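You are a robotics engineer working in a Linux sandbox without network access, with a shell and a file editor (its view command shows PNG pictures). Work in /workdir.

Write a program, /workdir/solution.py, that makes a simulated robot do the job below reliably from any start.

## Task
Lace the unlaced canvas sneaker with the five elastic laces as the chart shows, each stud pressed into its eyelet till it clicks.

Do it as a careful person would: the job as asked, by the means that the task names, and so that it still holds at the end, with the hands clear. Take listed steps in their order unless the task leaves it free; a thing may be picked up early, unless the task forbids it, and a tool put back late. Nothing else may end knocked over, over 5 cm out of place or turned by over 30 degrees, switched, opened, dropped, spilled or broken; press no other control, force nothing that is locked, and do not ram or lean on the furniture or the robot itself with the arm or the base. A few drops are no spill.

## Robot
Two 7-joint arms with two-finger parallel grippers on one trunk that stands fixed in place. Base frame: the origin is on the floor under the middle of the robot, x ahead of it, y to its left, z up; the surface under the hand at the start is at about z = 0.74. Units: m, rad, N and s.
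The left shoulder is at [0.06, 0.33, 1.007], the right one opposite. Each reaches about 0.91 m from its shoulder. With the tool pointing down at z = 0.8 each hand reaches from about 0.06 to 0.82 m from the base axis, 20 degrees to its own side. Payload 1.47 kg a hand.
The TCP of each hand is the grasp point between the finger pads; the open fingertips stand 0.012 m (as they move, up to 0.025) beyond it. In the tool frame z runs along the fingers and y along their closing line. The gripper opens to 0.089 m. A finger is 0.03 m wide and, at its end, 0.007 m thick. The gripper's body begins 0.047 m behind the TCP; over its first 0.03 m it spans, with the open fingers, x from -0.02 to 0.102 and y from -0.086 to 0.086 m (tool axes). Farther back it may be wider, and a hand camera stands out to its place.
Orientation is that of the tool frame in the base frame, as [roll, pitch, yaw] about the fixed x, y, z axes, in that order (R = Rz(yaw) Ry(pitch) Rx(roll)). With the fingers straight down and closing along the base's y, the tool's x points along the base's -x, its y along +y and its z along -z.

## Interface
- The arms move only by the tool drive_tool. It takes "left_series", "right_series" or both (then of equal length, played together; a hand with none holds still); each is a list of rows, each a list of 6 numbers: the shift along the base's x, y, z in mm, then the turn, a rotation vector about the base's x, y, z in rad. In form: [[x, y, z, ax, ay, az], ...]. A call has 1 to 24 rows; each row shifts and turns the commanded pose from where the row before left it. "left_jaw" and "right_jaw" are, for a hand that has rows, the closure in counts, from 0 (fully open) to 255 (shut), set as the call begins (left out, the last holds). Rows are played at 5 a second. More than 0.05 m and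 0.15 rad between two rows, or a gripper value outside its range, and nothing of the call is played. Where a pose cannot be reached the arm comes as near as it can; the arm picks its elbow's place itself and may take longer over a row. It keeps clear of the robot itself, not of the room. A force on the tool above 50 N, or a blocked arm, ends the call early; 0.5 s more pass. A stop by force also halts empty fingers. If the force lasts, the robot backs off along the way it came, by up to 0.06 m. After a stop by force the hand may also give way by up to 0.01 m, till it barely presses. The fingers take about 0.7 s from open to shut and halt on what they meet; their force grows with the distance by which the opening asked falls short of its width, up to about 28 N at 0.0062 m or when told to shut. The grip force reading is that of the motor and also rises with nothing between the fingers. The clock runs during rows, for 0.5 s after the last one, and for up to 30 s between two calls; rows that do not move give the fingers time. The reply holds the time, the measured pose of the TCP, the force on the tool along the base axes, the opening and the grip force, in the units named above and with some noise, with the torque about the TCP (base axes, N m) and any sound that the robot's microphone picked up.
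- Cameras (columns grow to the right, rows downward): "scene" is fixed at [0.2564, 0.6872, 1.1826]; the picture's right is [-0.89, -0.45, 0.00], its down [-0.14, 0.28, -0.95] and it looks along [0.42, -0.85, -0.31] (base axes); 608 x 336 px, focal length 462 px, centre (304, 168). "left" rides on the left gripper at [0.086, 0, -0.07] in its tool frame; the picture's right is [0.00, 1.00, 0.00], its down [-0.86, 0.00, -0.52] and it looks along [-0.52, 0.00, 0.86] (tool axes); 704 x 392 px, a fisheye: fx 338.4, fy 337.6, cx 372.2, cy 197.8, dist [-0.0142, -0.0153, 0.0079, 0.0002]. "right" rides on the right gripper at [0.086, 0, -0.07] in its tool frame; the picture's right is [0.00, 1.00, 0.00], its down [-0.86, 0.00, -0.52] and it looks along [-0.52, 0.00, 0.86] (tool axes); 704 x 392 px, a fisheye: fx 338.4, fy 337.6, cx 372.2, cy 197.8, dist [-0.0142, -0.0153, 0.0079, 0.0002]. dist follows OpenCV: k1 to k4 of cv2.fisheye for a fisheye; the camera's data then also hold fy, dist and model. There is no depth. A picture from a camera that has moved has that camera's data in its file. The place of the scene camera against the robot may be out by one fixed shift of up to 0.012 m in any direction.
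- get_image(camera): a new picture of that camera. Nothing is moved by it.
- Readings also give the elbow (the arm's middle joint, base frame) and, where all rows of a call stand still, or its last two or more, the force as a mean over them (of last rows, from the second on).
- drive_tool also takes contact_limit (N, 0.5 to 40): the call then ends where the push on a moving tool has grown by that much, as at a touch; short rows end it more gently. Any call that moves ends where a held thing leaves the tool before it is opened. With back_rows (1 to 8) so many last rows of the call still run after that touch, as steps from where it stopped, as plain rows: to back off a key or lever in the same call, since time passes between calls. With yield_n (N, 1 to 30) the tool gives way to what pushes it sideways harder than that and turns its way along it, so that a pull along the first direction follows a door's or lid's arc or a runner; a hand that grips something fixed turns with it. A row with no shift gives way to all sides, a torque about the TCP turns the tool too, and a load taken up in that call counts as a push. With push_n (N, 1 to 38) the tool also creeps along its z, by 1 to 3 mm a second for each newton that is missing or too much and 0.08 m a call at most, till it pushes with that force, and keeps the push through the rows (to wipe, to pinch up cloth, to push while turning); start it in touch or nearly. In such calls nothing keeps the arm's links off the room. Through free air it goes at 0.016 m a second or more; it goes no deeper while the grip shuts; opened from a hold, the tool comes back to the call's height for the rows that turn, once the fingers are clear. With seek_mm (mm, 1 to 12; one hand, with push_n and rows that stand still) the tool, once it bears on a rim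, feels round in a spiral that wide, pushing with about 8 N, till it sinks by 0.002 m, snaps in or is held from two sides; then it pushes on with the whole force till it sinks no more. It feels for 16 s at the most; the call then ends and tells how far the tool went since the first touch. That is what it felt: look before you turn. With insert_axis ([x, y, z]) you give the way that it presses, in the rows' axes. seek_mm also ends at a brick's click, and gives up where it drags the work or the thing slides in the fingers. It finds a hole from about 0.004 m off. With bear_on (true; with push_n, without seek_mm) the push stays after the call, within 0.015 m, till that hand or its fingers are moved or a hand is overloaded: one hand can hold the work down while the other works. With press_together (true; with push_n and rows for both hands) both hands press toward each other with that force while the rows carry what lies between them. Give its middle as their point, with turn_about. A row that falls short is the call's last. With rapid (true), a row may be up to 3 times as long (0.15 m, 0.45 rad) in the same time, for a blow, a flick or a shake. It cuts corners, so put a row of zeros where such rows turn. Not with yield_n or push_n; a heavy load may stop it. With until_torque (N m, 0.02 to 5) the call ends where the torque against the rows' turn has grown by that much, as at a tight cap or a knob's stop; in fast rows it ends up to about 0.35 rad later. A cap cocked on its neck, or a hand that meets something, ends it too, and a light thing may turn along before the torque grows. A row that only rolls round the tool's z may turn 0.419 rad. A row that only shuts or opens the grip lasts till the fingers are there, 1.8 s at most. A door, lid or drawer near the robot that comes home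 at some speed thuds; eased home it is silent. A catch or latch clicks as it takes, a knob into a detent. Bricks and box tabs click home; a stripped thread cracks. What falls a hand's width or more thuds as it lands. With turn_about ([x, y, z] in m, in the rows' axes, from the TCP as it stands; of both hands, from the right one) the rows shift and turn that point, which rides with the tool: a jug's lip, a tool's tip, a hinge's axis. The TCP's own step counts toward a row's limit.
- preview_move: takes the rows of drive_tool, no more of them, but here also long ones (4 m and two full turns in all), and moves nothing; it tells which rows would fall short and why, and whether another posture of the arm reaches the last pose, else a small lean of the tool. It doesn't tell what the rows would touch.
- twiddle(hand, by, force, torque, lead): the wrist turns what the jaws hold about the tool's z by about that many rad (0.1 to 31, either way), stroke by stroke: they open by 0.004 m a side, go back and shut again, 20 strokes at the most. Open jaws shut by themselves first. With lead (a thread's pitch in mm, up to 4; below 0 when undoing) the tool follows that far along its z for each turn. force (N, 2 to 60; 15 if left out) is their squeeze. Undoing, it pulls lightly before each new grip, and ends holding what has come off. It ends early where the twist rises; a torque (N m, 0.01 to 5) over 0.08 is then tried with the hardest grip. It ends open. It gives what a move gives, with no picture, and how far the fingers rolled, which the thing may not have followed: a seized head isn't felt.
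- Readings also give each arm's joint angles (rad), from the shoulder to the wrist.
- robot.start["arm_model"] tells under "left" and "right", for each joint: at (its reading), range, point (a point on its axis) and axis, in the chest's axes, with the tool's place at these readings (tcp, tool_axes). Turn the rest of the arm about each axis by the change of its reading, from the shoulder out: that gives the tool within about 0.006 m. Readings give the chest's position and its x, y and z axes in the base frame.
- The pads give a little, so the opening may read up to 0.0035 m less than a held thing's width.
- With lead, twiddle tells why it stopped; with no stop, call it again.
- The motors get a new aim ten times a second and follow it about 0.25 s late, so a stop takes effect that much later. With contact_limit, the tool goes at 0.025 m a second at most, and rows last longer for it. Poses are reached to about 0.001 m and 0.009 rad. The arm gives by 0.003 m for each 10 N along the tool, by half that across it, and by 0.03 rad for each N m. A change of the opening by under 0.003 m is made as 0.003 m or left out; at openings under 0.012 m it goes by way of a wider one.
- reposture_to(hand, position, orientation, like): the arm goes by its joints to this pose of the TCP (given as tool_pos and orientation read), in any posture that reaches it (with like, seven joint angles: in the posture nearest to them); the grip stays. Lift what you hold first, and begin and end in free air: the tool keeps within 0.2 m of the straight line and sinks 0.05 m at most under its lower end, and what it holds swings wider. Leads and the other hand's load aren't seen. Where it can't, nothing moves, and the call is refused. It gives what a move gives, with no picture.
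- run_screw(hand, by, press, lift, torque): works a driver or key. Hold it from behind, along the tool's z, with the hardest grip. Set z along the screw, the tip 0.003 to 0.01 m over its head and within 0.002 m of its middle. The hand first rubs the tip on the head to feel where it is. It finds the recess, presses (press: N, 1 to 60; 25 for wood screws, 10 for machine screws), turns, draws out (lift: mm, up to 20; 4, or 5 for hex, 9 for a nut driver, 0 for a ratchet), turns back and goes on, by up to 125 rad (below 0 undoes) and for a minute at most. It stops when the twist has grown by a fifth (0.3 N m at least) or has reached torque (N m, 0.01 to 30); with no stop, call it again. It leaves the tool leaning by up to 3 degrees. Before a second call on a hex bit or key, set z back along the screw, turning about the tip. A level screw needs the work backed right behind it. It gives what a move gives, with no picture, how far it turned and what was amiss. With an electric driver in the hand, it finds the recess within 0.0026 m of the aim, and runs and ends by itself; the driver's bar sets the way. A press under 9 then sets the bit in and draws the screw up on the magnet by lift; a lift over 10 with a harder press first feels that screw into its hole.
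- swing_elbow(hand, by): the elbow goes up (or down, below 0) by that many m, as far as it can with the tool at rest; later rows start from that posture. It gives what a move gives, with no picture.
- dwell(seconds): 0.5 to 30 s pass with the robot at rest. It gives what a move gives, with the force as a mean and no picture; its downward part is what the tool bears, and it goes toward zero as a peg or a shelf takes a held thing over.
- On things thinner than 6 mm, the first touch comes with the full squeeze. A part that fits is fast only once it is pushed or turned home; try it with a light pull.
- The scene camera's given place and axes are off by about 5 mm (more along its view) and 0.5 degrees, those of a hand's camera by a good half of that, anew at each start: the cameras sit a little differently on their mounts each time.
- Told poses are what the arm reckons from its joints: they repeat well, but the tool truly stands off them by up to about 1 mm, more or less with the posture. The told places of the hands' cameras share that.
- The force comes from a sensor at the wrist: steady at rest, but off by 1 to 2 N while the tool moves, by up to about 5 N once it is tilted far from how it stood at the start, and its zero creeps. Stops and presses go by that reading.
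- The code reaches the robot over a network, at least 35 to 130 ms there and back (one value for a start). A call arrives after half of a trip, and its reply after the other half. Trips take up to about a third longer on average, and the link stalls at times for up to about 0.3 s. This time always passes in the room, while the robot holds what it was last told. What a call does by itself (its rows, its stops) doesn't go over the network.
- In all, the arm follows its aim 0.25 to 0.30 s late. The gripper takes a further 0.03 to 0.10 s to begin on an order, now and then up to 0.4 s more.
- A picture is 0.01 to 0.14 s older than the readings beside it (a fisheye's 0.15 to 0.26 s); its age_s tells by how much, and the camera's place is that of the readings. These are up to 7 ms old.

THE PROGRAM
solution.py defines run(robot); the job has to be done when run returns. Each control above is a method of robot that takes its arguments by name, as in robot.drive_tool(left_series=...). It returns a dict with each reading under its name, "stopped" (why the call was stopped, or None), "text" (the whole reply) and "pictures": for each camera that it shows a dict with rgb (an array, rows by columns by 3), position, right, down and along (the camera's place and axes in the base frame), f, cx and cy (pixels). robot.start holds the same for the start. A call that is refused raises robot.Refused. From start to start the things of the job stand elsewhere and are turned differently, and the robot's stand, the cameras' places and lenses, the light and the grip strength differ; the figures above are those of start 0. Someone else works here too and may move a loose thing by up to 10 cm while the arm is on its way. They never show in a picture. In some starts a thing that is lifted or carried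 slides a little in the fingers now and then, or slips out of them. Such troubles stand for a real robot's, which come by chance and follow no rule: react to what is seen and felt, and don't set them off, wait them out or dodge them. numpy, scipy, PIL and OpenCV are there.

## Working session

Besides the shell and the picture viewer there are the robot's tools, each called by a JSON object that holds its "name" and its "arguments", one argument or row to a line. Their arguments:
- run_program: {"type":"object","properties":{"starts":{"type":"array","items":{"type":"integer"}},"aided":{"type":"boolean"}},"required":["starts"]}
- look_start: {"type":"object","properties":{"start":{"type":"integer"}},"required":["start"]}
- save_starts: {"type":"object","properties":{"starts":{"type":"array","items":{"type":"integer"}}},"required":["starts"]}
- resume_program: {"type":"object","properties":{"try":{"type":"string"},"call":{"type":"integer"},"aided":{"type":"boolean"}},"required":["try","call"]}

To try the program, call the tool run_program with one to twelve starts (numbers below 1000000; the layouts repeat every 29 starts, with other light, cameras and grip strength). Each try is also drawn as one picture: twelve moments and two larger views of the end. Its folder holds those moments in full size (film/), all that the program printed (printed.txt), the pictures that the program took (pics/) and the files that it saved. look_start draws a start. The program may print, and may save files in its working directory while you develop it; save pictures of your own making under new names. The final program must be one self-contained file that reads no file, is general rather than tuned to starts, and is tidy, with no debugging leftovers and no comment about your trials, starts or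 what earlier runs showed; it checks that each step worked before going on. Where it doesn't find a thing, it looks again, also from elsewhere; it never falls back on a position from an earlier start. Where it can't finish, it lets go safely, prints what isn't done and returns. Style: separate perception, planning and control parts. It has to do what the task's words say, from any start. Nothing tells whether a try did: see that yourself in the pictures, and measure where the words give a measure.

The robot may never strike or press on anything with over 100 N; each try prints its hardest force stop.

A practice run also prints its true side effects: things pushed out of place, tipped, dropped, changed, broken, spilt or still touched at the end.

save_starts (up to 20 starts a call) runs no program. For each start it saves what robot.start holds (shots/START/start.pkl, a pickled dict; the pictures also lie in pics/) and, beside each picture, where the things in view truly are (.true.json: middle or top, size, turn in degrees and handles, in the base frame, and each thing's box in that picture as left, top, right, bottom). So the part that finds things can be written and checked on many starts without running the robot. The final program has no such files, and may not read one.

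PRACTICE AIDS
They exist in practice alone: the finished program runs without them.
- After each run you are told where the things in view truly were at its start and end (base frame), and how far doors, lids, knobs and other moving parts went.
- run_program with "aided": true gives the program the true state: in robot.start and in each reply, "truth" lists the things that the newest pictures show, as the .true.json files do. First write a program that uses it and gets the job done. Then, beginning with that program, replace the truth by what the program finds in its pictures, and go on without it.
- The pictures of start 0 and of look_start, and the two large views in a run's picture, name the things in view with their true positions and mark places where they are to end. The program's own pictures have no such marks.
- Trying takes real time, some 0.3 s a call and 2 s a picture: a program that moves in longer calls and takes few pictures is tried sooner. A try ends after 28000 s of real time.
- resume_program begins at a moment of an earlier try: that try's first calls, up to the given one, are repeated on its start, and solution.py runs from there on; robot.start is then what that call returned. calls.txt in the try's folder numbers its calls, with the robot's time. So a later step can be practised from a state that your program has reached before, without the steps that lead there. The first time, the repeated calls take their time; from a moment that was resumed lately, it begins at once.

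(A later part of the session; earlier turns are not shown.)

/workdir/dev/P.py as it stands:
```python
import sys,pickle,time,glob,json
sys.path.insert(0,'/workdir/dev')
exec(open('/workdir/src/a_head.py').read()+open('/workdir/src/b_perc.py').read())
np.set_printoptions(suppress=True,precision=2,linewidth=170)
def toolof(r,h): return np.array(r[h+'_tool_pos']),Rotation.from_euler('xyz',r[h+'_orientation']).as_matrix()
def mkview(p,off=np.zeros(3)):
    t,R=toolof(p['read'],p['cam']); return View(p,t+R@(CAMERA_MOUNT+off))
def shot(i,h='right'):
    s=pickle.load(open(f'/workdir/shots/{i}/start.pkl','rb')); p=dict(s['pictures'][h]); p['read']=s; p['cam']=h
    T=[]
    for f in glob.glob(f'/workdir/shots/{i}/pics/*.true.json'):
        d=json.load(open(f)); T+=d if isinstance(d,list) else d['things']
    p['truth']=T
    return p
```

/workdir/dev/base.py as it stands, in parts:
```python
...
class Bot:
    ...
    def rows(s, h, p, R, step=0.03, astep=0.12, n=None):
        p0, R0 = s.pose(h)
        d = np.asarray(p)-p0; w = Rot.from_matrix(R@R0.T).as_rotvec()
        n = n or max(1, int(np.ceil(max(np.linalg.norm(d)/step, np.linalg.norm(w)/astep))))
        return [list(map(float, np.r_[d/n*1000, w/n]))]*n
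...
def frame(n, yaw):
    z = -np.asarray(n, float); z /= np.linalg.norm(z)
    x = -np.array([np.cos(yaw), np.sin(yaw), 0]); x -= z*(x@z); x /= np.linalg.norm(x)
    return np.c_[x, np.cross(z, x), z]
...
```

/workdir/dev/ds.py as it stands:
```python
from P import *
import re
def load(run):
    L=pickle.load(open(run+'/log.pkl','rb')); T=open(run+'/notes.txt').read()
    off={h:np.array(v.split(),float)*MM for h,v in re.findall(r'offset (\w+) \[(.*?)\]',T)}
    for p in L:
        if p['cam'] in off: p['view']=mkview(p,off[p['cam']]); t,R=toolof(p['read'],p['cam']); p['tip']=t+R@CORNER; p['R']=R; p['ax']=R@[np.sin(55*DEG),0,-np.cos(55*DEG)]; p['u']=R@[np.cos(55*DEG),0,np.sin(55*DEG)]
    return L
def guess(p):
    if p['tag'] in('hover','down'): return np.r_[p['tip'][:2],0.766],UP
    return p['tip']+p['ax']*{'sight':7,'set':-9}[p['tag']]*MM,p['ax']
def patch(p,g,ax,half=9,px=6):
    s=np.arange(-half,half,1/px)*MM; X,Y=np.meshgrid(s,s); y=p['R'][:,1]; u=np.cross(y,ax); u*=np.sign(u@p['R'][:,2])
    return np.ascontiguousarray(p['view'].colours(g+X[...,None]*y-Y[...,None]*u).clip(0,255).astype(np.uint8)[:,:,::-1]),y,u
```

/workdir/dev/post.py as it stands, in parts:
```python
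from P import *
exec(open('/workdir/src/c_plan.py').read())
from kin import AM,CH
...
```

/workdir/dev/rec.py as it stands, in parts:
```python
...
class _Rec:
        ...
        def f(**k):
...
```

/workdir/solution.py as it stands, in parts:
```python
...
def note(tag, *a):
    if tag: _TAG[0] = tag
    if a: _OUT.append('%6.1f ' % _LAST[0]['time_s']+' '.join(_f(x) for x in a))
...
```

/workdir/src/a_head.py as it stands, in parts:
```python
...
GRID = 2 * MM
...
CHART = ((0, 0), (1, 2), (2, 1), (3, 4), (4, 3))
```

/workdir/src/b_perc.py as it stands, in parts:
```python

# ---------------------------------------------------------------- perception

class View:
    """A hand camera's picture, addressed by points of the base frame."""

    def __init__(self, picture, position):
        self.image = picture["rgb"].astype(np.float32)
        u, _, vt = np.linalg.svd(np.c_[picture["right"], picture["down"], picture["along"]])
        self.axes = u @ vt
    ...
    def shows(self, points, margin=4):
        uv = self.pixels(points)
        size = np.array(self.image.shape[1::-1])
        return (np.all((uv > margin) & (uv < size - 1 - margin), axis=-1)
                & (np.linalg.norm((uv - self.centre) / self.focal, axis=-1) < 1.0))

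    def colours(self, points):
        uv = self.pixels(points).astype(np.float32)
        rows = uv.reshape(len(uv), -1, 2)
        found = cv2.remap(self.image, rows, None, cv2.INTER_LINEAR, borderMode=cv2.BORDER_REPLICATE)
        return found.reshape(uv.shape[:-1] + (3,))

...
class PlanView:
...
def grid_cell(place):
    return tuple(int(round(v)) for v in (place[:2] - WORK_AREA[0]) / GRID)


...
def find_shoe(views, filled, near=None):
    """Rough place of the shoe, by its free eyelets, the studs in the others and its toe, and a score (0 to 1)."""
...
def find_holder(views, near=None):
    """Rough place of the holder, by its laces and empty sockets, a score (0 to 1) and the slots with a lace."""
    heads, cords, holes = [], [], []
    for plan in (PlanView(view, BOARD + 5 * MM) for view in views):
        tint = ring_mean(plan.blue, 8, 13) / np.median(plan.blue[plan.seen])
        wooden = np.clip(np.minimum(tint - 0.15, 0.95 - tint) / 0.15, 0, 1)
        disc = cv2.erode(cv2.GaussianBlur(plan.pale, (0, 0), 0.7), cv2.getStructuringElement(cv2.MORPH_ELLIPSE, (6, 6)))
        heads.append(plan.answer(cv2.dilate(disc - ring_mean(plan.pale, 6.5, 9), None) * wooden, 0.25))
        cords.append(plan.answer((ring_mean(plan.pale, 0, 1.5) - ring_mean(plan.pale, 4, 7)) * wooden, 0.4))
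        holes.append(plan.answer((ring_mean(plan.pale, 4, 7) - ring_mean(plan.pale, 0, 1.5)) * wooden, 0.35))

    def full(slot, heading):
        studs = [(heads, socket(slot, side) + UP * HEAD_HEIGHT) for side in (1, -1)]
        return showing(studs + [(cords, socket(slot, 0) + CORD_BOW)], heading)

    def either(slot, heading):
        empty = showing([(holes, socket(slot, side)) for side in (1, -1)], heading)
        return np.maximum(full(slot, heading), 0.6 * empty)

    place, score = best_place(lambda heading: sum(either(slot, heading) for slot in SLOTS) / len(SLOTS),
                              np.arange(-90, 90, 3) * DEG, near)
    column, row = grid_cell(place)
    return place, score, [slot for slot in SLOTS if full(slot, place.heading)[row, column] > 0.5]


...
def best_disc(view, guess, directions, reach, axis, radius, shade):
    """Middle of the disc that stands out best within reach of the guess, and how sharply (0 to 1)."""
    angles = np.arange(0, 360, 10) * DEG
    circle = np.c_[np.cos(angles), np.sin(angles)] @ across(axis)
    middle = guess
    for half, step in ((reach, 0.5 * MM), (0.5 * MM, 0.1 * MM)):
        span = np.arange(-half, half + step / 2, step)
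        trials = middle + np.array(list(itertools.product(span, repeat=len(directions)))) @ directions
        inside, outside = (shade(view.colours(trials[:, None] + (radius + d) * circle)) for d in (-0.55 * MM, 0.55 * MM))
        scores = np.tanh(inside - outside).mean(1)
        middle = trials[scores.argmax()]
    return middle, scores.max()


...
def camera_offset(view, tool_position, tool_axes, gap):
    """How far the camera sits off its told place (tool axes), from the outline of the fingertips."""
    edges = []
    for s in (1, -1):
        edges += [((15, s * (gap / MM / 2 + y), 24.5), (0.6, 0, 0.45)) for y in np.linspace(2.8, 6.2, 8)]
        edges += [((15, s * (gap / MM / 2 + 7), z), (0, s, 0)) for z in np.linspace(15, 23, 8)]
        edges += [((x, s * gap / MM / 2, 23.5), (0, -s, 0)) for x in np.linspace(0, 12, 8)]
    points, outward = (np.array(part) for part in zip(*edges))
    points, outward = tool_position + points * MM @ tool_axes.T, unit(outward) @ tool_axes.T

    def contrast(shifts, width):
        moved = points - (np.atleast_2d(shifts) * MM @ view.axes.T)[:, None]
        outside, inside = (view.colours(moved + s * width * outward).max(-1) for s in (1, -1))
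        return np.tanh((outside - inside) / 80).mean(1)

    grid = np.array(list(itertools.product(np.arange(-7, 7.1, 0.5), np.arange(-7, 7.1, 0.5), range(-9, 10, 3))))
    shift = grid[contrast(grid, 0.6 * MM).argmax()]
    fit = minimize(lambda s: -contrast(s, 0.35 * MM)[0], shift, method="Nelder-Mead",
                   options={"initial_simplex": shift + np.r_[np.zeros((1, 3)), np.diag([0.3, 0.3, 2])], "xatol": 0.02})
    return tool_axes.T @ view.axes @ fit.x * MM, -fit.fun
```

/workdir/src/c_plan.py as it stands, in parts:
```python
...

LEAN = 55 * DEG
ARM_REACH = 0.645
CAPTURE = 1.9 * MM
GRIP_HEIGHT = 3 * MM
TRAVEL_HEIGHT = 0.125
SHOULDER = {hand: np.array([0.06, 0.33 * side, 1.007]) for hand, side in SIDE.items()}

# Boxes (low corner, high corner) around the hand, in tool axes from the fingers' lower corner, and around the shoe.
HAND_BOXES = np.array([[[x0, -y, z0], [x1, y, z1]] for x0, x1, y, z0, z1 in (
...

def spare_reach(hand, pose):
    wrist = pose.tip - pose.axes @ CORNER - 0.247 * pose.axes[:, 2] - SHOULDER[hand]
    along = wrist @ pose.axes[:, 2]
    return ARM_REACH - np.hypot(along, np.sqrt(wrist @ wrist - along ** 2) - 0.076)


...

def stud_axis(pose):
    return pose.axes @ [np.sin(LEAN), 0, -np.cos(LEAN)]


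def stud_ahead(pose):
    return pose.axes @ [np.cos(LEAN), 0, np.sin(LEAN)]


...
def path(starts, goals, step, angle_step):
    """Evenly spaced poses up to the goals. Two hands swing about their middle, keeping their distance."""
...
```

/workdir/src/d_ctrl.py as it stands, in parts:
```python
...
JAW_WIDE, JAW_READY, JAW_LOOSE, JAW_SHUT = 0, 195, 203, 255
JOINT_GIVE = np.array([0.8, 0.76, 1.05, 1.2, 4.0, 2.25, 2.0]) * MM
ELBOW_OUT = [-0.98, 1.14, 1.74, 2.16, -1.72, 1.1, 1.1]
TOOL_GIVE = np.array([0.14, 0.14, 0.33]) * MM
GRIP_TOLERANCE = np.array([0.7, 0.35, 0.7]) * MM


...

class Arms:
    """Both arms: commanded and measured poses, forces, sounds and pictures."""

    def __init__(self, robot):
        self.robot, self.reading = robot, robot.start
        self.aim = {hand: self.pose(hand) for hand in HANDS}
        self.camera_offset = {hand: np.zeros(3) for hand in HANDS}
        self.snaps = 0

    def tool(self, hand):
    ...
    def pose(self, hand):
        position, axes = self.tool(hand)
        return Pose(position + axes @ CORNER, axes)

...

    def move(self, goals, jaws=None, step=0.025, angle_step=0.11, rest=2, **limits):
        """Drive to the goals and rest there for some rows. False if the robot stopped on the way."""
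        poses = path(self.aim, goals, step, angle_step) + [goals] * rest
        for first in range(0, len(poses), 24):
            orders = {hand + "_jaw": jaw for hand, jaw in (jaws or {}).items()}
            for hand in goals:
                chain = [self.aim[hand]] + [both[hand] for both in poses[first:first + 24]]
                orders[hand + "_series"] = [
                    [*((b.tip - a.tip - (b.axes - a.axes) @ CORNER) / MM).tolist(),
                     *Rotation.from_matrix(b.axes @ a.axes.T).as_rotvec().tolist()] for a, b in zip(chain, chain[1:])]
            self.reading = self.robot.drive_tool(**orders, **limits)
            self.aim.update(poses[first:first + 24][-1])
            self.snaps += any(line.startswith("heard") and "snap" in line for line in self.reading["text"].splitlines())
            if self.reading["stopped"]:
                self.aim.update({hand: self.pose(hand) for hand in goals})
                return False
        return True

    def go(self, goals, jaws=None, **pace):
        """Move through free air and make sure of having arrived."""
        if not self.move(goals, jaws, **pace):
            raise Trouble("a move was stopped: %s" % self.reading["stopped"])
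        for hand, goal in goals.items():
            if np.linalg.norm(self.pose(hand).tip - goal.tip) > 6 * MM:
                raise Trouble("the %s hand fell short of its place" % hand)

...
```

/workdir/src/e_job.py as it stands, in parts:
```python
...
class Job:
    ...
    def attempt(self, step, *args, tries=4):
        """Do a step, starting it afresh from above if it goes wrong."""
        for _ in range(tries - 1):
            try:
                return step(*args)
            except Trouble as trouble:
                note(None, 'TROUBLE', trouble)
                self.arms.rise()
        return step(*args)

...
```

{"name": "run_program", "arguments": {
  "starts": [112,113,130]
}}

```text
start 112: the program ran to its end; ended at 491 s after 363 calls; force stops 0; side effects: none; picture: runs/027_start112/film.png
truly, at the start (base frame, m): elastic lace middle [0.502, 0.041, 0.758]; lace stud middle [0.48, 0.058, 0.757], turned -57.0 degrees; lace stud middle [0.508, 0.014, 0.757], turned -57.0 degrees; elastic lace middle [0.53, 0.06, 0.758]; lace stud middle [0.508, 0.076, 0.757], turned -57.0 degrees; lace stud middle [0.536, 0.032, 0.757], turned -57.0 degrees; elastic lace middle [0.559, 0.078, 0.758]; lace stud middle [0.537, 0.095, 0.757], turned -57.0 degrees; lace stud middle [0.565, 0.051, 0.757], turned -57.0 degrees; elastic lace middle [0.588, 0.096, 0.758]; lace stud middle [0.565, 0.113, 0.757], turned -57.0 degrees; lace stud middle [0.594, 0.069, 0.757], turned -57.0 degrees; elastic lace middle [0.616, 0.115, 0.758]; lace stud middle [0.594, 0.131, 0.757], turned -57.0 degrees; lace stud middle [0.622, 0.088, 0.757], turned -57.0 degrees; unlaced canvas sneaker middle [0.664, -0.146, 0.781], turned -76.0 degrees
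truly, at the end (base frame, m): elastic lace middle [0.724, -0.134, 0.798]; lace stud middle [0.716, -0.108, 0.8], turned -39.0 degrees; lace stud middle [0.728, -0.158, 0.801], turned -58.0 degrees; elastic lace middle [0.695, -0.14, 0.799]; lace stud middle [0.697, -0.113, 0.803], turned -39.0 degrees; lace stud middle [0.69, -0.167, 0.806], turned -49.0 degrees; elastic lace middle [0.692, -0.14, 0.801]; lace stud middle [0.678, -0.118, 0.806], turned -38.0 degrees; lace stud middle [0.709, -0.163, 0.803], turned -48.0 degrees; elastic lace middle [0.657, -0.15, 0.805]; lace stud middle [0.659, -0.122, 0.809], turned -39.0 degrees; lace stud middle [0.653, -0.176, 0.812], turned -49.0 degrees; elastic lace middle [0.656, -0.149, 0.807]; lace stud middle [0.641, -0.127, 0.812], turned -39.0 degrees; lace stud middle [0.671, -0.172, 0.809], turned -47.0 degrees; lace holder middle [0.556, 0.076, 0.748], turned -57.0 degrees
All five laces are in, and each stud has clicked.

start 113: the program ran to its end; ended at 507 s after 380 calls; force stops 0; side effects: none; picture: runs/027_start113/film.png
truly, at the start (base frame, m): elastic lace middle [0.658, 0.126, 0.758]; lace stud middle [0.657, 0.154, 0.757], turned -109.0 degrees; lace stud middle [0.64, 0.105, 0.757], turned -109.0 degrees; elastic lace middle [0.69, 0.115, 0.758]; lace stud middle [0.69, 0.143, 0.757], turned -109.0 degrees; lace stud middle [0.672, 0.094, 0.757], turned -109.0 degrees; elastic lace middle [0.722, 0.104, 0.758]; lace stud middle [0.722, 0.131, 0.757], turned -109.0 degrees; lace stud middle [0.704, 0.082, 0.757], turned -109.0 degrees; elastic lace middle [0.754, 0.092, 0.758]; lace stud middle [0.754, 0.12, 0.757], turned -109.0 degrees; lace stud middle [0.736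, 0.071, 0.757], turned -109.0 degrees; elastic lace middle [0.786, 0.081, 0.758]; lace stud middle [0.786, 0.109, 0.757], turned -109.0 degrees; lace stud middle [0.769, 0.06, 0.757], turned -109.0 degrees; unlaced canvas sneaker middle [0.632, -0.109, 0.781], turned -110.0 degrees
truly, at the end (base frame, m): elastic lace middle [0.693, -0.133, 0.794]; lace stud middle [0.696, -0.107, 0.8], turned -123.0 degrees; lace stud middle [0.678, -0.154, 0.8], turned -164.0 degrees; elastic lace middle [0.66, -0.122, 0.799]; lace stud middle [0.678, -0.1, 0.803], turned -124.0 degrees; lace stud middle [0.642, -0.141, 0.806], turned -154.0 degrees; elastic lace middle [0.666, -0.121, 0.8]; lace stud middle [0.659, -0.093, 0.806], turned -124.0 degrees; lace stud middle [0.66, -0.148, 0.803], turned -155.0 degrees; elastic lace middle [0.624, -0.109, 0.805]; lace stud middle [0.641, -0.087, 0.809], turned -124.0 degrees; lace stud middle [0.606, -0.128, 0.812], turned -154.0 degrees; elastic lace middle [0.624, -0.107, 0.807]; lace stud middle [0.623, -0.08, 0.812], turned -123.0 degrees; lace stud middle [0.624, -0.135, 0.809], turned -155.0 degrees; unlaced canvas sneaker middle [0.631, -0.108, 0.781], turned -110.0 degrees
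All five laces are in, and each stud has clicked.

start 130: the program ran to its end; ended at 474 s after 361 calls; force stops 0; side effects: none; picture: runs/027_start130/film.png
truly, at the start (base frame, m): elastic lace middle [0.597, 0.121, 0.758]; lace stud middle [0.587, 0.147, 0.757], turned -89.0 degrees; lace stud middle [0.588, 0.095, 0.757], turned -89.0 degrees; elastic lace middle [0.631, 0.122, 0.758]; lace stud middle [0.621, 0.147, 0.757], turned -89.0 degrees; lace stud middle [0.622, 0.095, 0.757], turned -89.0 degrees; elastic lace middle [0.665, 0.122, 0.758]; lace stud middle [0.655, 0.148, 0.757], turned -89.0 degrees; lace stud middle [0.656, 0.096, 0.757], turned -89.0 degrees; elastic lace middle [0.699, 0.123, 0.758]; lace stud middle [0.689, 0.148, 0.757], turned -89.0 degrees; lace stud middle [0.69, 0.096, 0.757], turned -89.0 degrees; elastic lace middle [0.733, 0.123, 0.758]; lace stud middle [0.723, 0.149, 0.757], turned -89.0 degrees; lace stud middle [0.724, 0.097, 0.757], turned -89.0 degrees; unlaced canvas sneaker middle [0.67, -0.046, 0.781], turned -91.0 degrees
truly, at the end (base frame, m): elastic lace middle [0.731, -0.05, 0.798]; lace stud middle [0.73, -0.023, 0.8], turned -46.0 degrees; lace stud middle [0.729, -0.074, 0.8], turned -65.0 degrees; elastic lace middle [0.702, -0.049, 0.799]; lace stud middle [0.711, -0.023, 0.803], turned -45.0 degrees; lace stud middle [0.691, -0.073, 0.806], turned -56.0 degrees; elastic lace middle [0.703, -0.049, 0.801]; lace stud middle [0.692, -0.022, 0.806], turned -45.0 degrees; lace stud middle [0.71, -0.074, 0.803], turned -56.0 degrees; elastic lace middle [0.663, -0.048, 0.805]; lace stud middle [0.672, -0.022, 0.809], turned -55.0 degrees; lace stud middle [0.652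, -0.073, 0.812], turned -66.0 degrees; elastic lace middle [0.666, -0.048, 0.807]; lace stud middle [0.653, -0.022, 0.812], turned -56.0 degrees; lace stud middle [0.672, -0.073, 0.809], turned -65.0 degrees; lace holder middle [0.662, 0.122, 0.748], turned -89.0 degrees
All five laces are in, and each stud has clicked.
```

```bash
cd /workdir && grep -E "INJECT|TROUBLE|GAVE|shoe \(|fit right|stopped" runs/027_start112/notes.txt | cut -c1-110 | sed -n 1,52p; python3 dev/brief.py 'runs/027*' | cut -c1-200 | grep start
```

```text
  20.2 shoe (0.6640 -0.1460 12.0) 0.96
  37.5 INJECT [0.06 -0.07 0.25]
  42.4 shoe (0.6660 -0.1460 12.0) 0.62
  45.8 shoe (0.6660 -0.1480 12.0) 0.83
  45.8 INJECT2 [0.01 0.00 0.00]
  49.6 fit right (0.6765 -0.1459 13.3) 5 0 held -0.80 0.42 0.0112 0
  49.6 TROUBLE the shoe is no longer where it was
  53.0 shoe (0.6660 -0.1480 12.0) 0.74
  55.5 shoe (0.6660 -0.1480 12.0) 0.80
  58.9 fit right (0.6646 -0.1455 12.9) 5 4 held 0.40 0.56 0.0112 8
 114.5 shoe (0.6640 -0.1460 12.0) 0.98
 131.3 INJECT [0.07 0.06 -0.20]
 135.1 shoe (0.6660 -0.1480 12.0) 0.65
 138.4 shoe (0.6640 -0.1480 15.0) 0.90
 138.4 INJECT2 [0.00 0.03 0.00]
 141.5 fit right (0.6643 -0.1161 13.2) 6 0 held -0.60 0.69 0.0112 0
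 141.5 TROUBLE the shoe is no longer where it was
 144.8 shoe (0.6640 -0.1480 15.0) 0.88
 147.3 shoe (0.6640 -0.1480 15.0) 0.89
 150.4 fit right (0.6642 -0.1459 12.8) 6 3 held -0.30 0.62 0.0112 8
 206.6 shoe (0.6640 -0.1460 12.0) 0.98
 227.1 INJECT [0.0000 -0.10 0]
 231.8 shoe (0.6640 -0.1480 12.0) 0.97
 235.1 shoe (0.6660 -0.1480 12.0) 0.89
 235.1 INJECT2 [-0.02 0.00 0.00]
 238.2 fit right (0.6459 -0.1483 15.4) 2 2 held 0.20 0.65 0.0112 3
 238.2 TROUBLE the shoe is no longer where it was
 241.4 shoe (0.6640 -0.1480 15.0) 0.97
 243.9 shoe (0.6640 -0.1480 15.0) 0.91
 247.0 fit right (0.6642 -0.1456 12.5) 2 3 held 0.30 0.68 0.0112 9
 299.5 shoe (0.6640 -0.1460 15.0) 0.99
 316.0 INJECT [0.08 0.0000 0.30]
 320.2 shoe (0.6640 -0.1460 12.0) 0.79
 323.5 shoe (0.6640 -0.1480 12.0) 0.99
 323.5 INJECT2 [0.03 -0.04 0.00]
 326.9 fit right (0.6940 -0.1865 13.3) 4 0 held -0.60 0.64 0.0112 0
 326.9 TROUBLE the shoe is no longer where it was
 330.1 shoe (0.6640 -0.1480 12.0) 0.99
 333.1 shoe (0.6640 -0.1480 12.0) 0.99
 336.1 fit right (0.6643 -0.1468 13.0) 4 1 held -0.10 0.83 0.0112 12
 390.0 shoe (0.6640 -0.1460 12.0) 0.99
 406.7 INJECT [0.06 -0.07 0]
 411.5 shoe (0.6660 -0.1500 15.0) 0.96
 414.8 shoe (0.6640 -0.1480 12.0) 1.00
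 414.8 INJECT2 [0.01 0.00 0.00]
 417.9 fit right (0.6698 -0.1426 13.1) 2 0 held -0.90 0.52 0.0112 0
 417.9 TROUBLE the shoe is no longer where it was
 421.2 shoe (0.6640 -0.1480 12.0) 1.00
 424.0 fit right (0.6641 -0.1463 12.9) 2 1 held -1.00 0.54 0.0112 13
 484.0 shoe (0.6640 -0.1440 12.0) 1.00
start112 cal 0.82 shoe 0.62 hold 0.59 rest 0.68 stand 0.65 room 12.00 held -1.0..0.5 touch 10 F 13 13 15 14 10 12 15 10 15 20 lm 0.00 drift 4 2 final ['[5 7]']
start113 cal 0.74 shoe 0.73 hold 0.63 rest 0.85 stand 0.68 room 12.00 held -0.5..0.8 touch 10 F 20 20 18 22 17 13 15 19 15 lm 0.00 drift 4 0 final ['[5 10]']
start130 cal 0.77 shoe 0.69 hold 0.63 rest 0.78 stand 0.73 room 10.68 held -0.6..0.5 touch 10 F 10 13 12 15 18 15 13 14 16 lm 0.00 drift 2 0 final ['[5 9]']
```

```bash
cd /workdir/dev && cat > t7.py <<'E'
import P
from ds import *
bp=P.best_place; TRUE=[None]
def bp2(scores,headings,near):
    def sc(h):
        t=scores(h)
        return t*(1-cv2.circle(np.zeros_like(t),grid_cell(TRUE[0]),int(RAD/GRID),1,-1))
    return bp(sc,headings,None)
R=[];Q=[]
for run in sorted(glob.glob('../runs/025*')):
    L=load(run); S=[i for i,p in enumerate(L) if p['tag']=='survey' and p['cam']=='left']
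    for k in (0,4):
        V=[L[S[k]]['view'],L[S[k]+1]['view']]; filled=[(r,s) for rr in CHART[:k] for r,s in zip(rr,(1,-1))]
        P.best_place=bp; h=find_holder(V); s=find_shoe(V,filled); P.best_place=bp2
        TRUE[0]=h[0]; RAD=.16; f=find_holder(V); TRUE[0]=s[0]; RAD=.1; g=find_shoe(V,filled)
        print(run[-3:],k,'holder %.2f false %.2f'%(h[1],f[1]),f[2],'shoe %.2f false %.2f'%(s[1],g[1]),end=' | ' if k==0 else '\n')
E
python3 t7.py
```

```text
119 0 holder 0.94 false 0.38 [0, 3] shoe 0.97 false 0.44 | 119 4 holder 0.64 false 0.41 [2, 4] shoe 0.99 false 0.74
123 0 holder 0.91 false 0.44 [2, 4] shoe 0.97 false 0.59 | 123 4 holder 0.66 false 0.44 [0] shoe 0.99 false 0.84
124 0 holder 0.92 false 0.41 [4] shoe 0.95 false 0.76 | 124 4 holder 0.65 false 0.40 [0, 3] shoe 1.00 false 0.88
125 0 holder 0.90 false 0.39 [2] shoe 0.96 false 0.69 | 125 4 holder 0.64 false 0.38 [2] shoe 1.00 false 0.82
126 0 holder 0.94 false 0.42 [1, 2] shoe 0.91 false 0.54 | 126 4 holder 0.63 false 0.43 [3] shoe 0.98 false 0.80
127 0 holder 0.97 false 0.41 [0, 1] shoe 0.94 false 0.67 | 127 4 holder 0.66 false 0.42 [0, 1] shoe 0.99 false 0.83
128 0 holder 0.90 false 0.47 [0, 4] shoe 0.97 false 0.69 | 128 4 holder 0.64 false 0.43 [1, 3] shoe 1.00 false 0.76
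129 0 holder 0.94 false 0.45 [1, 3] shoe 0.97 false 0.56 | 129 4 holder 0.64 false 0.45 [1, 3] shoe 1.00 false 0.82
130 0 holder 0.94 false 0.43 [0, 3] shoe 0.94 false 0.60 | 130 4 holder 0.63 false 0.41 [0, 3] shoe 0.99 false 0.81
131 0 holder 0.96 false 0.44 [1, 4] shoe 0.97 false 0.76 | 131 4 holder 0.65 false 0.44 [1, 4] shoe 0.99 false 0.78
132 0 holder 0.86 false 0.38 [3] shoe 0.98 false 0.57 | 132 4 holder 0.61 false 0.38 [1] shoe 0.99 false 0.80
133 0 holder 0.90 false 0.39 [1] shoe 0.95 false 0.68 | 133 4 holder 0.62 false 0.41 [0, 1, 3] shoe 0.99 false 0.78
```

```bash
cd /workdir && cat > src/a_head.py <<'E'
"""Lace the unlaced sneaker with the five elastic laces, as the chart shows.

For each lace, each hand takes one stud out of the holder, finds the eyelets with its own camera, feels the
stud's pin into its eyelet, lets go, and presses on the stud with the shut fingertips until it clicks.
"""
import contextlib
import itertools
from collections import namedtuple

import cv2
import numpy as np
from scipy.optimize import least_squares, minimize
from scipy.spatial.transform import Rotation

# ------------------------------------------------- the things and their sizes

MM = 0.001
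DEG = np.pi / 180
UP = np.array([0.0, 0.0, 1.0])
HANDS = ("left", "right")
SIDE = {"left": 1, "right": -1}

TABLE = 0.74
TOP_RADIUS, HEAD_RADIUS, HEAD_HEIGHT = 4.65 * MM, 5.5 * MM, 10 * MM  # of a stud
BOARD = 16 * MM  # thickness of the holder
CORD_BOW = np.array([14.5, 0, 2]) * MM  # middle of a resting cord, from between its sockets
CAMERA_MOUNT = np.array([86, 0, -70]) * MM  # in the tool frame
CORNER = np.array([-15, 0, 24.5]) * MM  # lower corner of the nearly shut fingertips, in the tool frame

EYELETS = list(itertools.product(range(5), (1, -1)))  # (row, side)
SLOTS = range(5)

# The chart, from the toe on: the rows of the left and right stud. A later lace lies over an earlier one.
CHART = ((0, 0), (1, 2), (2, 1), (3, 4), (4, 3))


def unit(v):
    v = np.asarray(v, float)
    return v / np.linalg.norm(v, axis=-1, keepdims=True)


def turn(rotation_vector):
    return Rotation.from_rotvec(rotation_vector).as_matrix()


def across(normal):
    """Two unit vectors that span the plane with this normal."""
    first = unit(np.cross([0, 1, 0] if abs(normal[1]) < 0.9 else UP, normal))
    return np.array([first, np.cross(normal, first)])


class Place(namedtuple("Place", "x y heading")):
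    """Where a thing stands on the table."""

    def vector(self, v):
        return np.asarray(v) @ turn(UP * self.heading).T

    def point(self, p):
        return self.vector(p) + [self.x, self.y, TABLE]

    def local(self, p):
        return (np.asarray(p) - [self.x, self.y, TABLE]) @ turn(UP * self.heading)


def eyelet(row, side):
    """Middle and outward axis of an eyelet in the shoe's frame (x to the toe, where row 0 is)."""
    middle = np.array([59.2 - 19.27 * row, 25.2 * side, 57.6 + 3.07 * row]) * MM
    return middle, unit([np.tan(9 * DEG), side * np.tan(8 * DEG), 1])


def shoe_eyelet(shoe, key):
    """Middle and outward axis of an eyelet in the base frame."""
    middle, axis = eyelet(*key)
    return shoe.point(middle), shoe.vector(axis)


def socket(slot, side):
    """Where a stud's head rests, in the holder's frame."""
    return np.array([(34 * slot - 74) * MM, 25.9 * side * MM, BOARD])
E
python3 - <<'E'
def sub(f,a,b):
    s=open(f).read(); assert s.count(a)==1,(f,a,s.count(a)); open(f,'w').write(s.replace(a,b))
b='/workdir/src/b_perc.py'
sub(b,'''perception

class View:''','''perception

WORK_AREA = np.array([[0.36, -0.44], [0.96, 0.38]])
GRID = 2 * MM  # spacing of the places that are tried for a thing
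NUDGE_RANGE = 0.14  # how far from its last place a thing is looked for


class View:''')
sub(b,'''        disc = cv2.erode(cv2.GaussianBlur(plan.pale, (0, 0), 0.7), cv2.getStructuringElement(cv2.MORPH_ELLIPSE, (6, 6)))
''','''        disc = cv2.erode(cv2.GaussianBlur(plan.pale, (0, 0), 0.7), top)
''')
sub(b,'''    heads, cords, holes = [], [], []
''','''    heads, cords, holes = [], [], []
    top = cv2.getStructuringElement(cv2.MORPH_ELLIPSE, (6, 6))
''')
sub(b,'''        inside, outside = (shade(view.colours(trials[:, None] + (radius + d) * circle)) for d in (-0.55 * MM, 0.55 * MM))
''','''        inside, outside = (shade(view.colours(trials[:, None] + (radius + d * MM) * circle)) for d in (-0.55, 0.55))
''')
sub(b,'''    fit = minimize(lambda s: -contrast(s, 0.35 * MM)[0], shift, method="Nelder-Mead",
                   options={"initial_simplex": shift + np.r_[np.zeros((1, 3)), np.diag([0.3, 0.3, 2])], "xatol": 0.02})
''','''    simplex = shift + np.r_[np.zeros((1, 3)), np.diag([0.3, 0.3, 2])]
    fit = minimize(lambda s: -contrast(s, 0.35 * MM)[0], shift, method="Nelder-Mead",
                   options={"initial_simplex": simplex, "xatol": 0.02})
''')
sub(b,'''from the outline of the fingertips."""''','''from the fingertips' outline, and a score."""''')
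c='/workdir/src/c_plan.py'
sub(c,'''LEAN = 55 * DEG
ARM_REACH = 0.645
CAPTURE = 1.9 * MM
GRIP_HEIGHT = 3 * MM
TRAVEL_HEIGHT = 0.125
''','''LEAN = 55 * DEG  # of a hand from a stud's axis: the camera then looks down on the stud, and two hands fit
ARM_REACH = 0.645  # from the shoulder to the wrist
CAPTURE = 1.9 * MM  # how far off a pin still slides into its eyelet
GRIP_HEIGHT = 3 * MM  # of the fingertips' lower corner over the underside of a stud's head
TRAVEL_HEIGHT = 0.125
''')
sub(c,'''# Boxes (low corner, high corner) around the hand, in tool axes from the fingers' lower corner, and around the shoe.''',
'''# Boxes (low corner, high corner) around the hand, in tool axes from the fingertips' corner, and around the shoe.''')
sub(c,'''def spare_reach(hand, pose):
''','''def spare_reach(hand, pose):
    """How much farther the arm could stretch in this pose."""
''')
sub(c,'''def stud_axis(pose):
''','''def stud_axis(pose):
    """The upward axis of a stud in this hand."""
''')
sub(c,'''def stud_ahead(pose):
''','''def stud_ahead(pose):
    """The way that the fingers point, square to the stud's axis."""
''')
d='/workdir/src/d_ctrl.py'
sub(d,'''JOINT_GIVE = np.array([0.8, 0.76, 1.05, 1.2, 4.0, 2.25, 2.0]) * MM
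ELBOW_OUT = [-0.98, 1.14, 1.74, 2.16, -1.72, 1.1, 1.1]
TOOL_GIVE = np.array([0.14, 0.14, 0.33]) * MM
GRIP_TOLERANCE = np.array([0.7, 0.35, 0.7]) * MM
''','''ELBOW_OUT = [-0.98, 1.14, 1.74, 2.16, -1.72, 1.1, 1.1]  # joint angles, the same for both arms
JOINT_GIVE = np.array([0.8, 0.76, 1.05, 1.2, 4.0, 2.25, 2.0]) / 1000  # rad for each N m
TOOL_GIVE = np.array([0.14, 0.14, 0.33]) * MM  # for each N, along the tool's axes
GRIP_TOLERANCE = np.array([0.7, 0.35, 0.7]) * MM
''')
sub(d,'''        self.snaps = 0
''','''        self.clicks = 0
''')
s=open(d).read()
i=s.index('    def move('); j=s.index('    def go(')
s=s[:i]+'''    def move(self, goals, jaws=None, step=0.025, angle_step=0.11, rest=2, **limits):
        """Drive to the goals and rest there for some rows. False if the robot stopped on the way."""
        poses = path(self.aim, goals, step, angle_step) + [goals] * rest
        for first in range(0, len(poses), 24):
            chain = [self.aim] + poses[first:first + 24]
            orders = {hand + "_jaw": jaw for hand, jaw in (jaws or {}).items()}
            for hand in goals:
                orders[hand + "_series"] = [drive_row(a[hand], b[hand]) for a, b in zip(chain, chain[1:])]
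            self.reading = self.robot.drive_tool(**orders, **limits)
            self.aim.update(chain[-1])
            self.clicks += heard_click(self.reading)
            if self.reading["stopped"]:
                self.aim.update({hand: self.pose(hand) for hand in goals})
                return False
        return True

'''+s[j:]
s=s.replace('''class Arms:
''','''def drive_row(start, goal):
    """The shift (mm) and turn of the TCP that lead from one pose to the other."""
    shift = goal.tip - start.tip - (goal.axes - start.axes) @ CORNER
    return [*(shift / MM).tolist(), *Rotation.from_matrix(goal.axes @ start.axes.T).as_rotvec().tolist()]


def heard_click(reading):
    return any(line.startswith("heard") and "snap" in line for line in reading["text"].splitlines())


class Arms:
''')
open(d,'w').write(s)
e='/workdir/src/e_job.py'
s=open(e).read().replace('snaps','clicks')
s=s.replace('''            except Trouble as trouble:
                note(None, 'TROUBLE', trouble)
''','''            except Trouble:
                note(None, 'TROUBLE', __import__('sys').exc_info()[1])
''')
open(e,'w').write(s)
E
cat > final.sh <<'E'
#!/bin/bash
cd /workdir; cat src/[a-e]_*.py | grep -vE '^\s*note\(' > solution.py; python3 -c "import solution"; awk 'length>120{print "long:", FILENAME, FNR}' solution.py; python3 -m pyflakes solution.py 2>/dev/null; wc -l solution.py
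E
chmod +x final.sh; ./final.sh; sed -n '/------- control/,$p' solution.py
```

```text
882 solution.py
# ------------------------------------------------------------------- control

JAW_WIDE, JAW_READY, JAW_LOOSE, JAW_SHUT = 0, 195, 203, 255
ELBOW_OUT = [-0.98, 1.14, 1.74, 2.16, -1.72, 1.1, 1.1]  # joint angles, the same for both arms
JOINT_GIVE = np.array([0.8, 0.76, 1.05, 1.2, 4.0, 2.25, 2.0]) / 1000  # rad for each N m
TOOL_GIVE = np.array([0.14, 0.14, 0.33]) * MM  # for each N, along the tool's axes
GRIP_TOLERANCE = np.array([0.7, 0.35, 0.7]) * MM


class Trouble(Exception):
    """A step did not work out."""


def drive_row(start, goal):
    """The shift (mm) and turn of the TCP that lead from one pose to the other."""
    shift = goal.tip - start.tip - (goal.axes - start.axes) @ CORNER
    return [*(shift / MM).tolist(), *Rotation.from_matrix(goal.axes @ start.axes.T).as_rotvec().tolist()]


def heard_click(reading):
    return any(line.startswith("heard") and "snap" in line for line in reading["text"].splitlines())


class Arms:
    """Both arms: commanded and measured poses, forces, sounds and pictures."""

    def __init__(self, robot):
        self.robot, self.reading = robot, robot.start
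        self.aim = {hand: self.pose(hand) for hand in HANDS}
        self.camera_offset = {hand: np.zeros(3) for hand in HANDS}
        self.clicks = 0

    def tool(self, hand):
        return (np.array(self.reading[hand + "_tool_pos"]),
                Rotation.from_euler("xyz", self.reading[hand + "_orientation"]).as_matrix())

    def pose(self, hand):
        position, axes = self.tool(hand)
        return Pose(position + axes @ CORNER, axes)

    def force(self, hand):
        return np.array(self.reading.get(hand + "_mean force", self.reading[hand + "_wrist_force"]))

    def gap(self, hand):
        return self.reading[hand + "_finger_gap"]

    def holds(self, hand):
        return 9 * MM < self.gap(hand) < 13.5 * MM

    def hold_studs(self):
        return all(self.holds(hand) for hand in HANDS)

    def look(self, hand):
        picture = self.robot.get_image(camera=hand)["pictures"][hand]
        position, axes = self.tool(hand)
        return View(picture, position + axes @ (CAMERA_MOUNT + self.camera_offset[hand]))

    def give(self, hand):
        """How far the fingertips yield to a force on them, as a matrix in m/N."""
        model, chest = self.robot.start["arm_model"][hand], np.array(self.reading["chest position"])
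        pose, rotation, shift, levers = self.pose(hand), np.eye(3), np.zeros(3), []
        for axis, point, rest, angle in zip(unit(model["axis"]), np.array(model["point"]), model["at"],
                                            self.reading[hand + "_joint angles"]):
            levers.append(np.cross(rotation @ axis, pose.tip - (rotation @ point + shift + chest)))
            joint = turn(axis * (angle - rest))
            shift, rotation = rotation @ (point - joint @ point) + shift, rotation @ joint
        levers = np.array(levers)
        return levers.T * JOINT_GIVE @ levers + pose.axes * TOOL_GIVE @ pose.axes.T

    def move(self, goals, jaws=None, step=0.025, angle_step=0.11, rest=2, **limits):
        """Drive to the goals and rest there for some rows. False if the robot stopped on the way."""
        poses = path(self.aim, goals, step, angle_step) + [goals] * rest
        for first in range(0, len(poses), 24):
            chain = [self.aim] + poses[first:first + 24]
            orders = {hand + "_jaw": jaw for hand, jaw in (jaws or {}).items()}
            for hand in goals:
                orders[hand + "_series"] = [drive_row(a[hand], b[hand]) for a, b in zip(chain, chain[1:])]
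            self.reading = self.robot.drive_tool(**orders, **limits)
            self.aim.update(chain[-1])
            self.clicks += heard_click(self.reading)
            if self.reading["stopped"]:
                self.aim.update({hand: self.pose(hand) for hand in goals})
                return False
        return True

    def go(self, goals, jaws=None, **pace):
        """Move through free air and make sure of having arrived."""
        if not self.move(goals, jaws, **pace):
            raise Trouble("a move was stopped: %s" % self.reading["stopped"])
        for hand, goal in goals.items():
            if np.linalg.norm(self.pose(hand).tip - goal.tip) > 6 * MM:
                raise Trouble("the %s hand fell short of its place" % hand)

    def rise(self):
        """Go straight up to the travel height, if below it."""
        height = min(pose.tip[2] for pose in self.aim.values()) - TABLE
        self.move(at_height(self.aim, max(TRAVEL_HEIGHT, height)), step=0.015, rest=0)

    def settle(self, goals):
        """Correct the aim until the measured poses are at the goals, most closely along the closing line."""
        for _ in range(3):
            errors = {hand: self.pose(hand).tip - goal.tip for hand, goal in goals.items()}
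            off = [hand for hand in goals if np.any(np.abs(errors[hand] @ goals[hand].axes) > GRIP_TOLERANCE)]
            if not off:
                break
            self.go({hand: Pose(self.aim[hand].tip - 0.7 * errors[hand], goals[hand].axes) for hand in off})

    def elbows_out(self, poses):
        """Take the poses with the elbows out, so that the wrists never pass through straight.

        Being absolute, this also clears the small errors that relative rows add up to."""
        for hand, pose in poses.items():
            with contextlib.suppress(self.robot.Refused):
                self.reading = self.robot.reposture_to(
                    hand=hand, position=(pose.tip - pose.axes @ CORNER).tolist(),
                    orientation=Rotation.from_matrix(pose.axes).as_euler("xyz").tolist(), like=ELBOW_OUT)
                self.aim[hand] = self.pose(hand) if self.reading["stopped"] else pose
        self.go(poses, rest=1)

    def jaws(self, hands, jaw):
        self.move({hand: self.aim[hand] for hand in hands}, dict.fromkeys(hands, jaw), rest=3)

    def push(self, hand, spot, axis, zero, force, sink, yielding=False):
        """Bear down with this force, on the axis through the spot or yielding sideways. Gives height and force."""
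        offset, lack = self.pose(hand).tip - spot, axis * force - (self.force(hand) - zero)
        if yielding:
            shift = -self.give(hand) @ lack
        else:
            shift = -self.give(hand) @ axis * (lack @ axis) - (offset - axis * (offset @ axis))
        self.move({hand: Pose(self.aim[hand].tip + shift - axis * sink, self.aim[hand].axes)}, step=2.5 * MM)
        return (self.pose(hand).tip - spot) @ axis, (self.force(hand) - zero) @ axis


# ------------------------------------------------------------------- the job

HOME = overhead(0.50, (0.22, -0.22), 0.22)
LOOKOUTS = (overhead(0.60, (0.12, -0.11), 0.19), overhead(0.68, (0.07, -0.16), 0.21),
            overhead(0.54, (0.19, -0.04), 0.21), overhead(0.58, (0.02, -0.21), 0.24))

# Places to look for the shoe from with a lace in the hands: to its left, and above the travel height.
SIGHTS = ((0, 0), (0, 0), (0, 0.07), (0.06, 0.07), (-0.06, 0.07), (0, 0), (0, 0))

# Force (N) and the fingertips' offset ahead and aside (mm): nearly straight first, then rocking a stud that sticks.
ROCKING = ((-1.5, 0), (0, 1), (0, -1), (0.5, 0))
PRESSES = [(5, 0, 0), (10, 0, 0), (13, -0.4, 0), (16, -0.8, 0), (18, -0.8, 0),
           *((force, *offset) for force in (20, 26, 32, 38) for offset in ROCKING)]


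class Job:
    """The steps of the job, and what is known of the shoe, the holder and the laces."""

    def __init__(self, robot):
        self.arms = Arms(robot)
        self.shoe = self.holder = None
        self.filled = []
        self.taken_at = None

    def attempt(self, step, *args, tries=4):
        """Do a step, starting it afresh from above if it goes wrong."""
        for _ in range(tries - 1):
            try:
                return step(*args)
            except Trouble:
                self.arms.rise()
        return step(*args)

    def prepare(self):
        """Lean the hands, and learn from the fingertips how each camera sits on its mount."""
        arms = self.arms
        arms.go({hand: Pose(np.array([0.45, 0.26 * SIDE[hand], TABLE + 0.27]), arms.aim[hand].axes) for hand in HANDS},
                dict.fromkeys(HANDS, JAW_READY))
        arms.elbows_out(HOME)
        unknown = set(HANDS)
        for poses in (HOME, *LOOKOUTS):
            arms.go(poses)
            for hand in sorted(unknown):
                arms.camera_offset[hand] = np.zeros(3)
                arms.camera_offset[hand], score = camera_offset(arms.look(hand), *arms.tool(hand), arms.gap(hand))
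                if score > 0.3:
                    unknown.remove(hand)
            if not unknown:
                return
        raise Trouble("the fingertips do not show in the pictures")

    def survey(self):
        """Look for the shoe from one lookout after the other. Yields the pictures of each that shows it."""
        arms = self.arms
        for lookout in LOOKOUTS:
            arms.move(lookout, dict.fromkeys(HANDS, JAW_WIDE))
            arms.elbows_out(lookout)
            views = [arms.look(hand) for hand in HANDS]
            shoe, score = find_shoe(views, self.filled, self.shoe)
            if score > 0.7:
                self.shoe = shoe
                yield views

    def find_laces(self):
        """Find the shoe and the holder. Gives the slots that hold a lace."""
        for views in self.survey():
            holder, score, slots = find_holder(views, self.holder)
            if score > 0.5 and slots:
                self.holder = holder
                return slots
        raise Trouble("the shoe or the next lace cannot be found")

    def centre_on_studs(self, grips, reach):
        """The grips, corrected by where each hand sees its stud in the holder."""
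        centred = {}
        for hand, grip in grips.items():
            top = grip.tip + UP * (HEAD_HEIGHT - GRIP_HEIGHT)
            found, score = locate_resting(self.arms.look(hand), top, reach)
            if score < 0.45:
                raise Trouble("no stud shows under the %s hand" % hand)
            centred[hand] = Pose(grip.tip + found - top, grip.axes)
        return centred

    def take_lace(self):
        """Lift a lace out of the holder, a stud in each hand."""
        arms, slots = self.arms, self.find_laces()
        grips, room = plan_pick(self.holder, slots, self.shoe)
        if room < -2 * MM:
            raise Trouble("the hands cannot get at any lace")
        arms.go(at_height(grips, TRAVEL_HEIGHT), dict.fromkeys(HANDS, JAW_READY))
        self.centre_on_studs({"left": grips["left"]}, 8 * MM)
        arms.go(shifted(grips, UP * 22 * MM), contact_limit=8)
        grips = self.centre_on_studs(grips, 8 * MM)
        arms.go(grips, step=6 * MM, rest=3)
        grips = self.centre_on_studs(grips, 2 * MM)
        arms.settle(grips)
        arms.jaws(HANDS, JAW_SHUT)
        if arms.hold_studs():
            arms.move(shifted(arms.aim, UP * 15 * MM), step=4 * MM, rest=1)
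        if not arms.hold_studs():
            arms.move(grips, contact_limit=6)
            arms.jaws(HANDS, JAW_READY)
            raise Trouble("the fingers have no hold of a stud")
        self.taken_at = grips
        arms.rise()

    def sight_eyelets(self, keys):
        """Carry the lace over the shoe, following it if it has been moved. Gives the free eyelets each hand sees."""
        arms, expected = self.arms, self.shoe
        for aside, higher in SIGHTS:
            if not arms.hold_studs():
                raise Trouble("a stud has slipped out of the fingers")
            behind = shifted(plan_place(expected, keys), expected.vector([-0.055, aside, 0]))
            arms.go(at_height(behind, TRAVEL_HEIGHT + higher), step=0.02, angle_step=0.08, rest=3)
            views = {hand: arms.look(hand) for hand in HANDS}
            shoe, score = find_shoe(views.values(), self.filled, self.shoe)
            if score < 0.5:
                continue
            seen = {hand: free_eyelets(view, align_shoe(view, shoe, self.filled), self.filled)
                    for hand, view in views.items()}
            if displacement(expected, shoe) < 10 * MM and all(seen.values()):
                self.shoe = fit_shoe(seen["left"] + seen["right"], shoe)
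                return seen
            expected = shoe
        raise Trouble("the shoe's free eyelets cannot be found")

    def take_aim(self, keys):
        """The poses that put each held stud on its eyelet. Each hand goes by its own camera."""
        arms, seen = self.arms, self.sight_eyelets(keys)
        places, landmarks = plan_place(self.shoe, keys), 0
        arms.go({hand: raised(place, 38 * MM) for hand, place in places.items()}, step=0.015)
        for hand, place in places.items():
            view, pose = arms.look(hand), arms.pose(hand)
            shoe = fit_shoe(seen[hand], self.shoe)
            closer = free_eyelets(view, shoe, self.filled)
            landmarks += len(closer) + len(seated_studs(view, shoe, self.filled))
            shoe = fit_shoe(seen[hand] + closer, shoe)
            top = raised(pose, HEAD_HEIGHT - GRIP_HEIGHT).tip
            found, score = locate_held(view, top, stud_axis(pose), stud_ahead(pose))
            off = (found - top) @ stud_ahead(pose) if score > 0.25 else 0
            places[hand] = Pose(shoe_eyelet(shoe, keys[hand])[0] - stud_ahead(place) * off, place.axes)
        if not arms.hold_studs():
            raise Trouble("a stud has slipped out of the fingers")
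        if landmarks < 4:
            raise Trouble("the shoe is no longer where it was")
        return places

    def set_stud(self, hand, place):
        """Feel the held stud's pin into its eyelet. Gives where it went in, and whether it has clicked already."""
        arms, axis = self.arms, stud_axis(place)
        plane, misses = across(axis), []
        while len(misses) < 12:
            spot = place.tip + next_landing(misses) @ plane
            arms.go({hand: Pose(spot + axis * 16.5 * MM, place.axes)}, step=2 * MM)
            zero, clicks = arms.force(hand), arms.clicks
            touch, force = arms.push(hand, spot, axis, zero, 0, 3 * MM)
            while force < 2:
                if touch < 3 * MM or not arms.holds(hand):
                    raise Trouble("the %s stud does not meet the shoe" % hand)
                touch, force = arms.push(hand, spot, axis, zero, 3, 1.5 * MM)
            misses.append(plane @ (arms.pose(hand).tip - place.tip))
            for wanted in (8, 12):
                height, force = arms.push(hand, spot, axis, zero, wanted, 0.5 * MM, yielding=True)
                if arms.clicks > clicks:
                    break
            spot = arms.pose(hand).tip - axis * height
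            arms.push(hand, spot, axis, zero, 1.5, 0, yielding=True)
            if arms.clicks > clicks or touch - height > 0.45 * MM:
                return Pose(spot, place.axes), arms.clicks > clicks
        raise Trouble("the %s stud does not find its eyelet" % hand)

    def set_first_stud(self, keys):
        """Aim both studs and set the left one; until then the shoe is free, and both can be aimed anew."""
        places = self.take_aim(keys)
        self.arms.go({hand: raised(place, 20 * MM) for hand, place in places.items()}, step=5 * MM, rest=0)
        places["left"], clicked = self.set_stud("left", places["left"])
        self.taken_at = None
        return places, {"left": clicked}

    def press(self, hand, place):
        """Press on a stud with the shut fingertips, harder and harder. True once it clicks."""
        arms, axis = self.arms, stud_axis(place)
        arms.go({hand: raised(place, 18 * MM)}, step=2.5 * MM)
        zero, clicks = arms.force(hand), arms.clicks
        for wanted, ahead, aside in PRESSES:
            spot = place.tip + (stud_ahead(place) * ahead + place.axes[:, 1] * aside) * MM
            height, force = arms.push(hand, spot, axis, zero, wanted, (2 if wanted < 10 else 0.3) * MM)
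            if arms.clicks > clicks or arms.reading["stopped"] or height < 7 * MM:
                break
        arms.move({hand: raised(place, 24 * MM)}, step=6 * MM, rest=1)
        return arms.clicks > clicks

    def click_stud(self, hand, place):
        """See where a stud that is set in its eyelet stands, and press it home."""
        arms, head = self.arms, raised(place, 11 * MM).tip
        for _ in range(3):
            found, score = locate_standing(arms.look(hand), head, stud_axis(place), 3 * MM)
            arms.jaws([hand], JAW_SHUT)
            if self.press(hand, Pose(place.tip + (found - head if score > 0.25 else 0), place.axes)):
                return
            arms.jaws([hand], JAW_LOOSE)
        raise Trouble("the %s stud does not click" % hand)

    def lace(self, rows):
        """Take a lace from the holder and fasten it in these rows."""
        arms = self.arms
        keys = {hand: (row, SIDE[hand]) for hand, row in zip(HANDS, rows)}
        self.attempt(self.take_lace)
        places, clicked = self.attempt(self.set_first_stud, keys)
        places["right"], clicked["right"] = self.set_stud("right", places["right"])
        arms.jaws(HANDS, JAW_LOOSE)
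        arms.go({hand: raised(place, 24 * MM) for hand, place in places.items()}, step=4 * MM)
        for hand in HANDS:
            if not clicked[hand]:
                self.click_stud(hand, places[hand])
        self.filled += keys.values()
        arms.rise()

    def inspect(self):
        """Make sure that the shoe shows a stud in every eyelet."""
        for views in self.survey():
            if not any(free_eyelets(view, align_shoe(view, self.shoe, []), []) for view in views):
                return
        raise Trouble("the shoe does not show a stud in every eyelet")

    def withdraw(self):
        """Lay a lace that is still carried back where it was taken, let go, and take the hands clear."""
        arms = self.arms
        if self.taken_at:
            arms.rise()
            arms.move(at_height(self.taken_at, TRAVEL_HEIGHT))
            arms.move(self.taken_at, contact_limit=6)
        arms.jaws(HANDS, JAW_LOOSE)
        arms.rise()
        arms.move(HOME)


def run(robot):
    job = Job(robot)
    try:
        job.prepare()
        for rows in CHART:
            job.lace(rows)
        job.inspect()
        print("All five laces are in, and each stud has clicked.")
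    except (Trouble, robot.Refused) as trouble:
        print("Not done: %s. %d of %d laces were fastened." % (trouble, len(job.filled) // 2, len(CHART)))
    job.withdraw()
```

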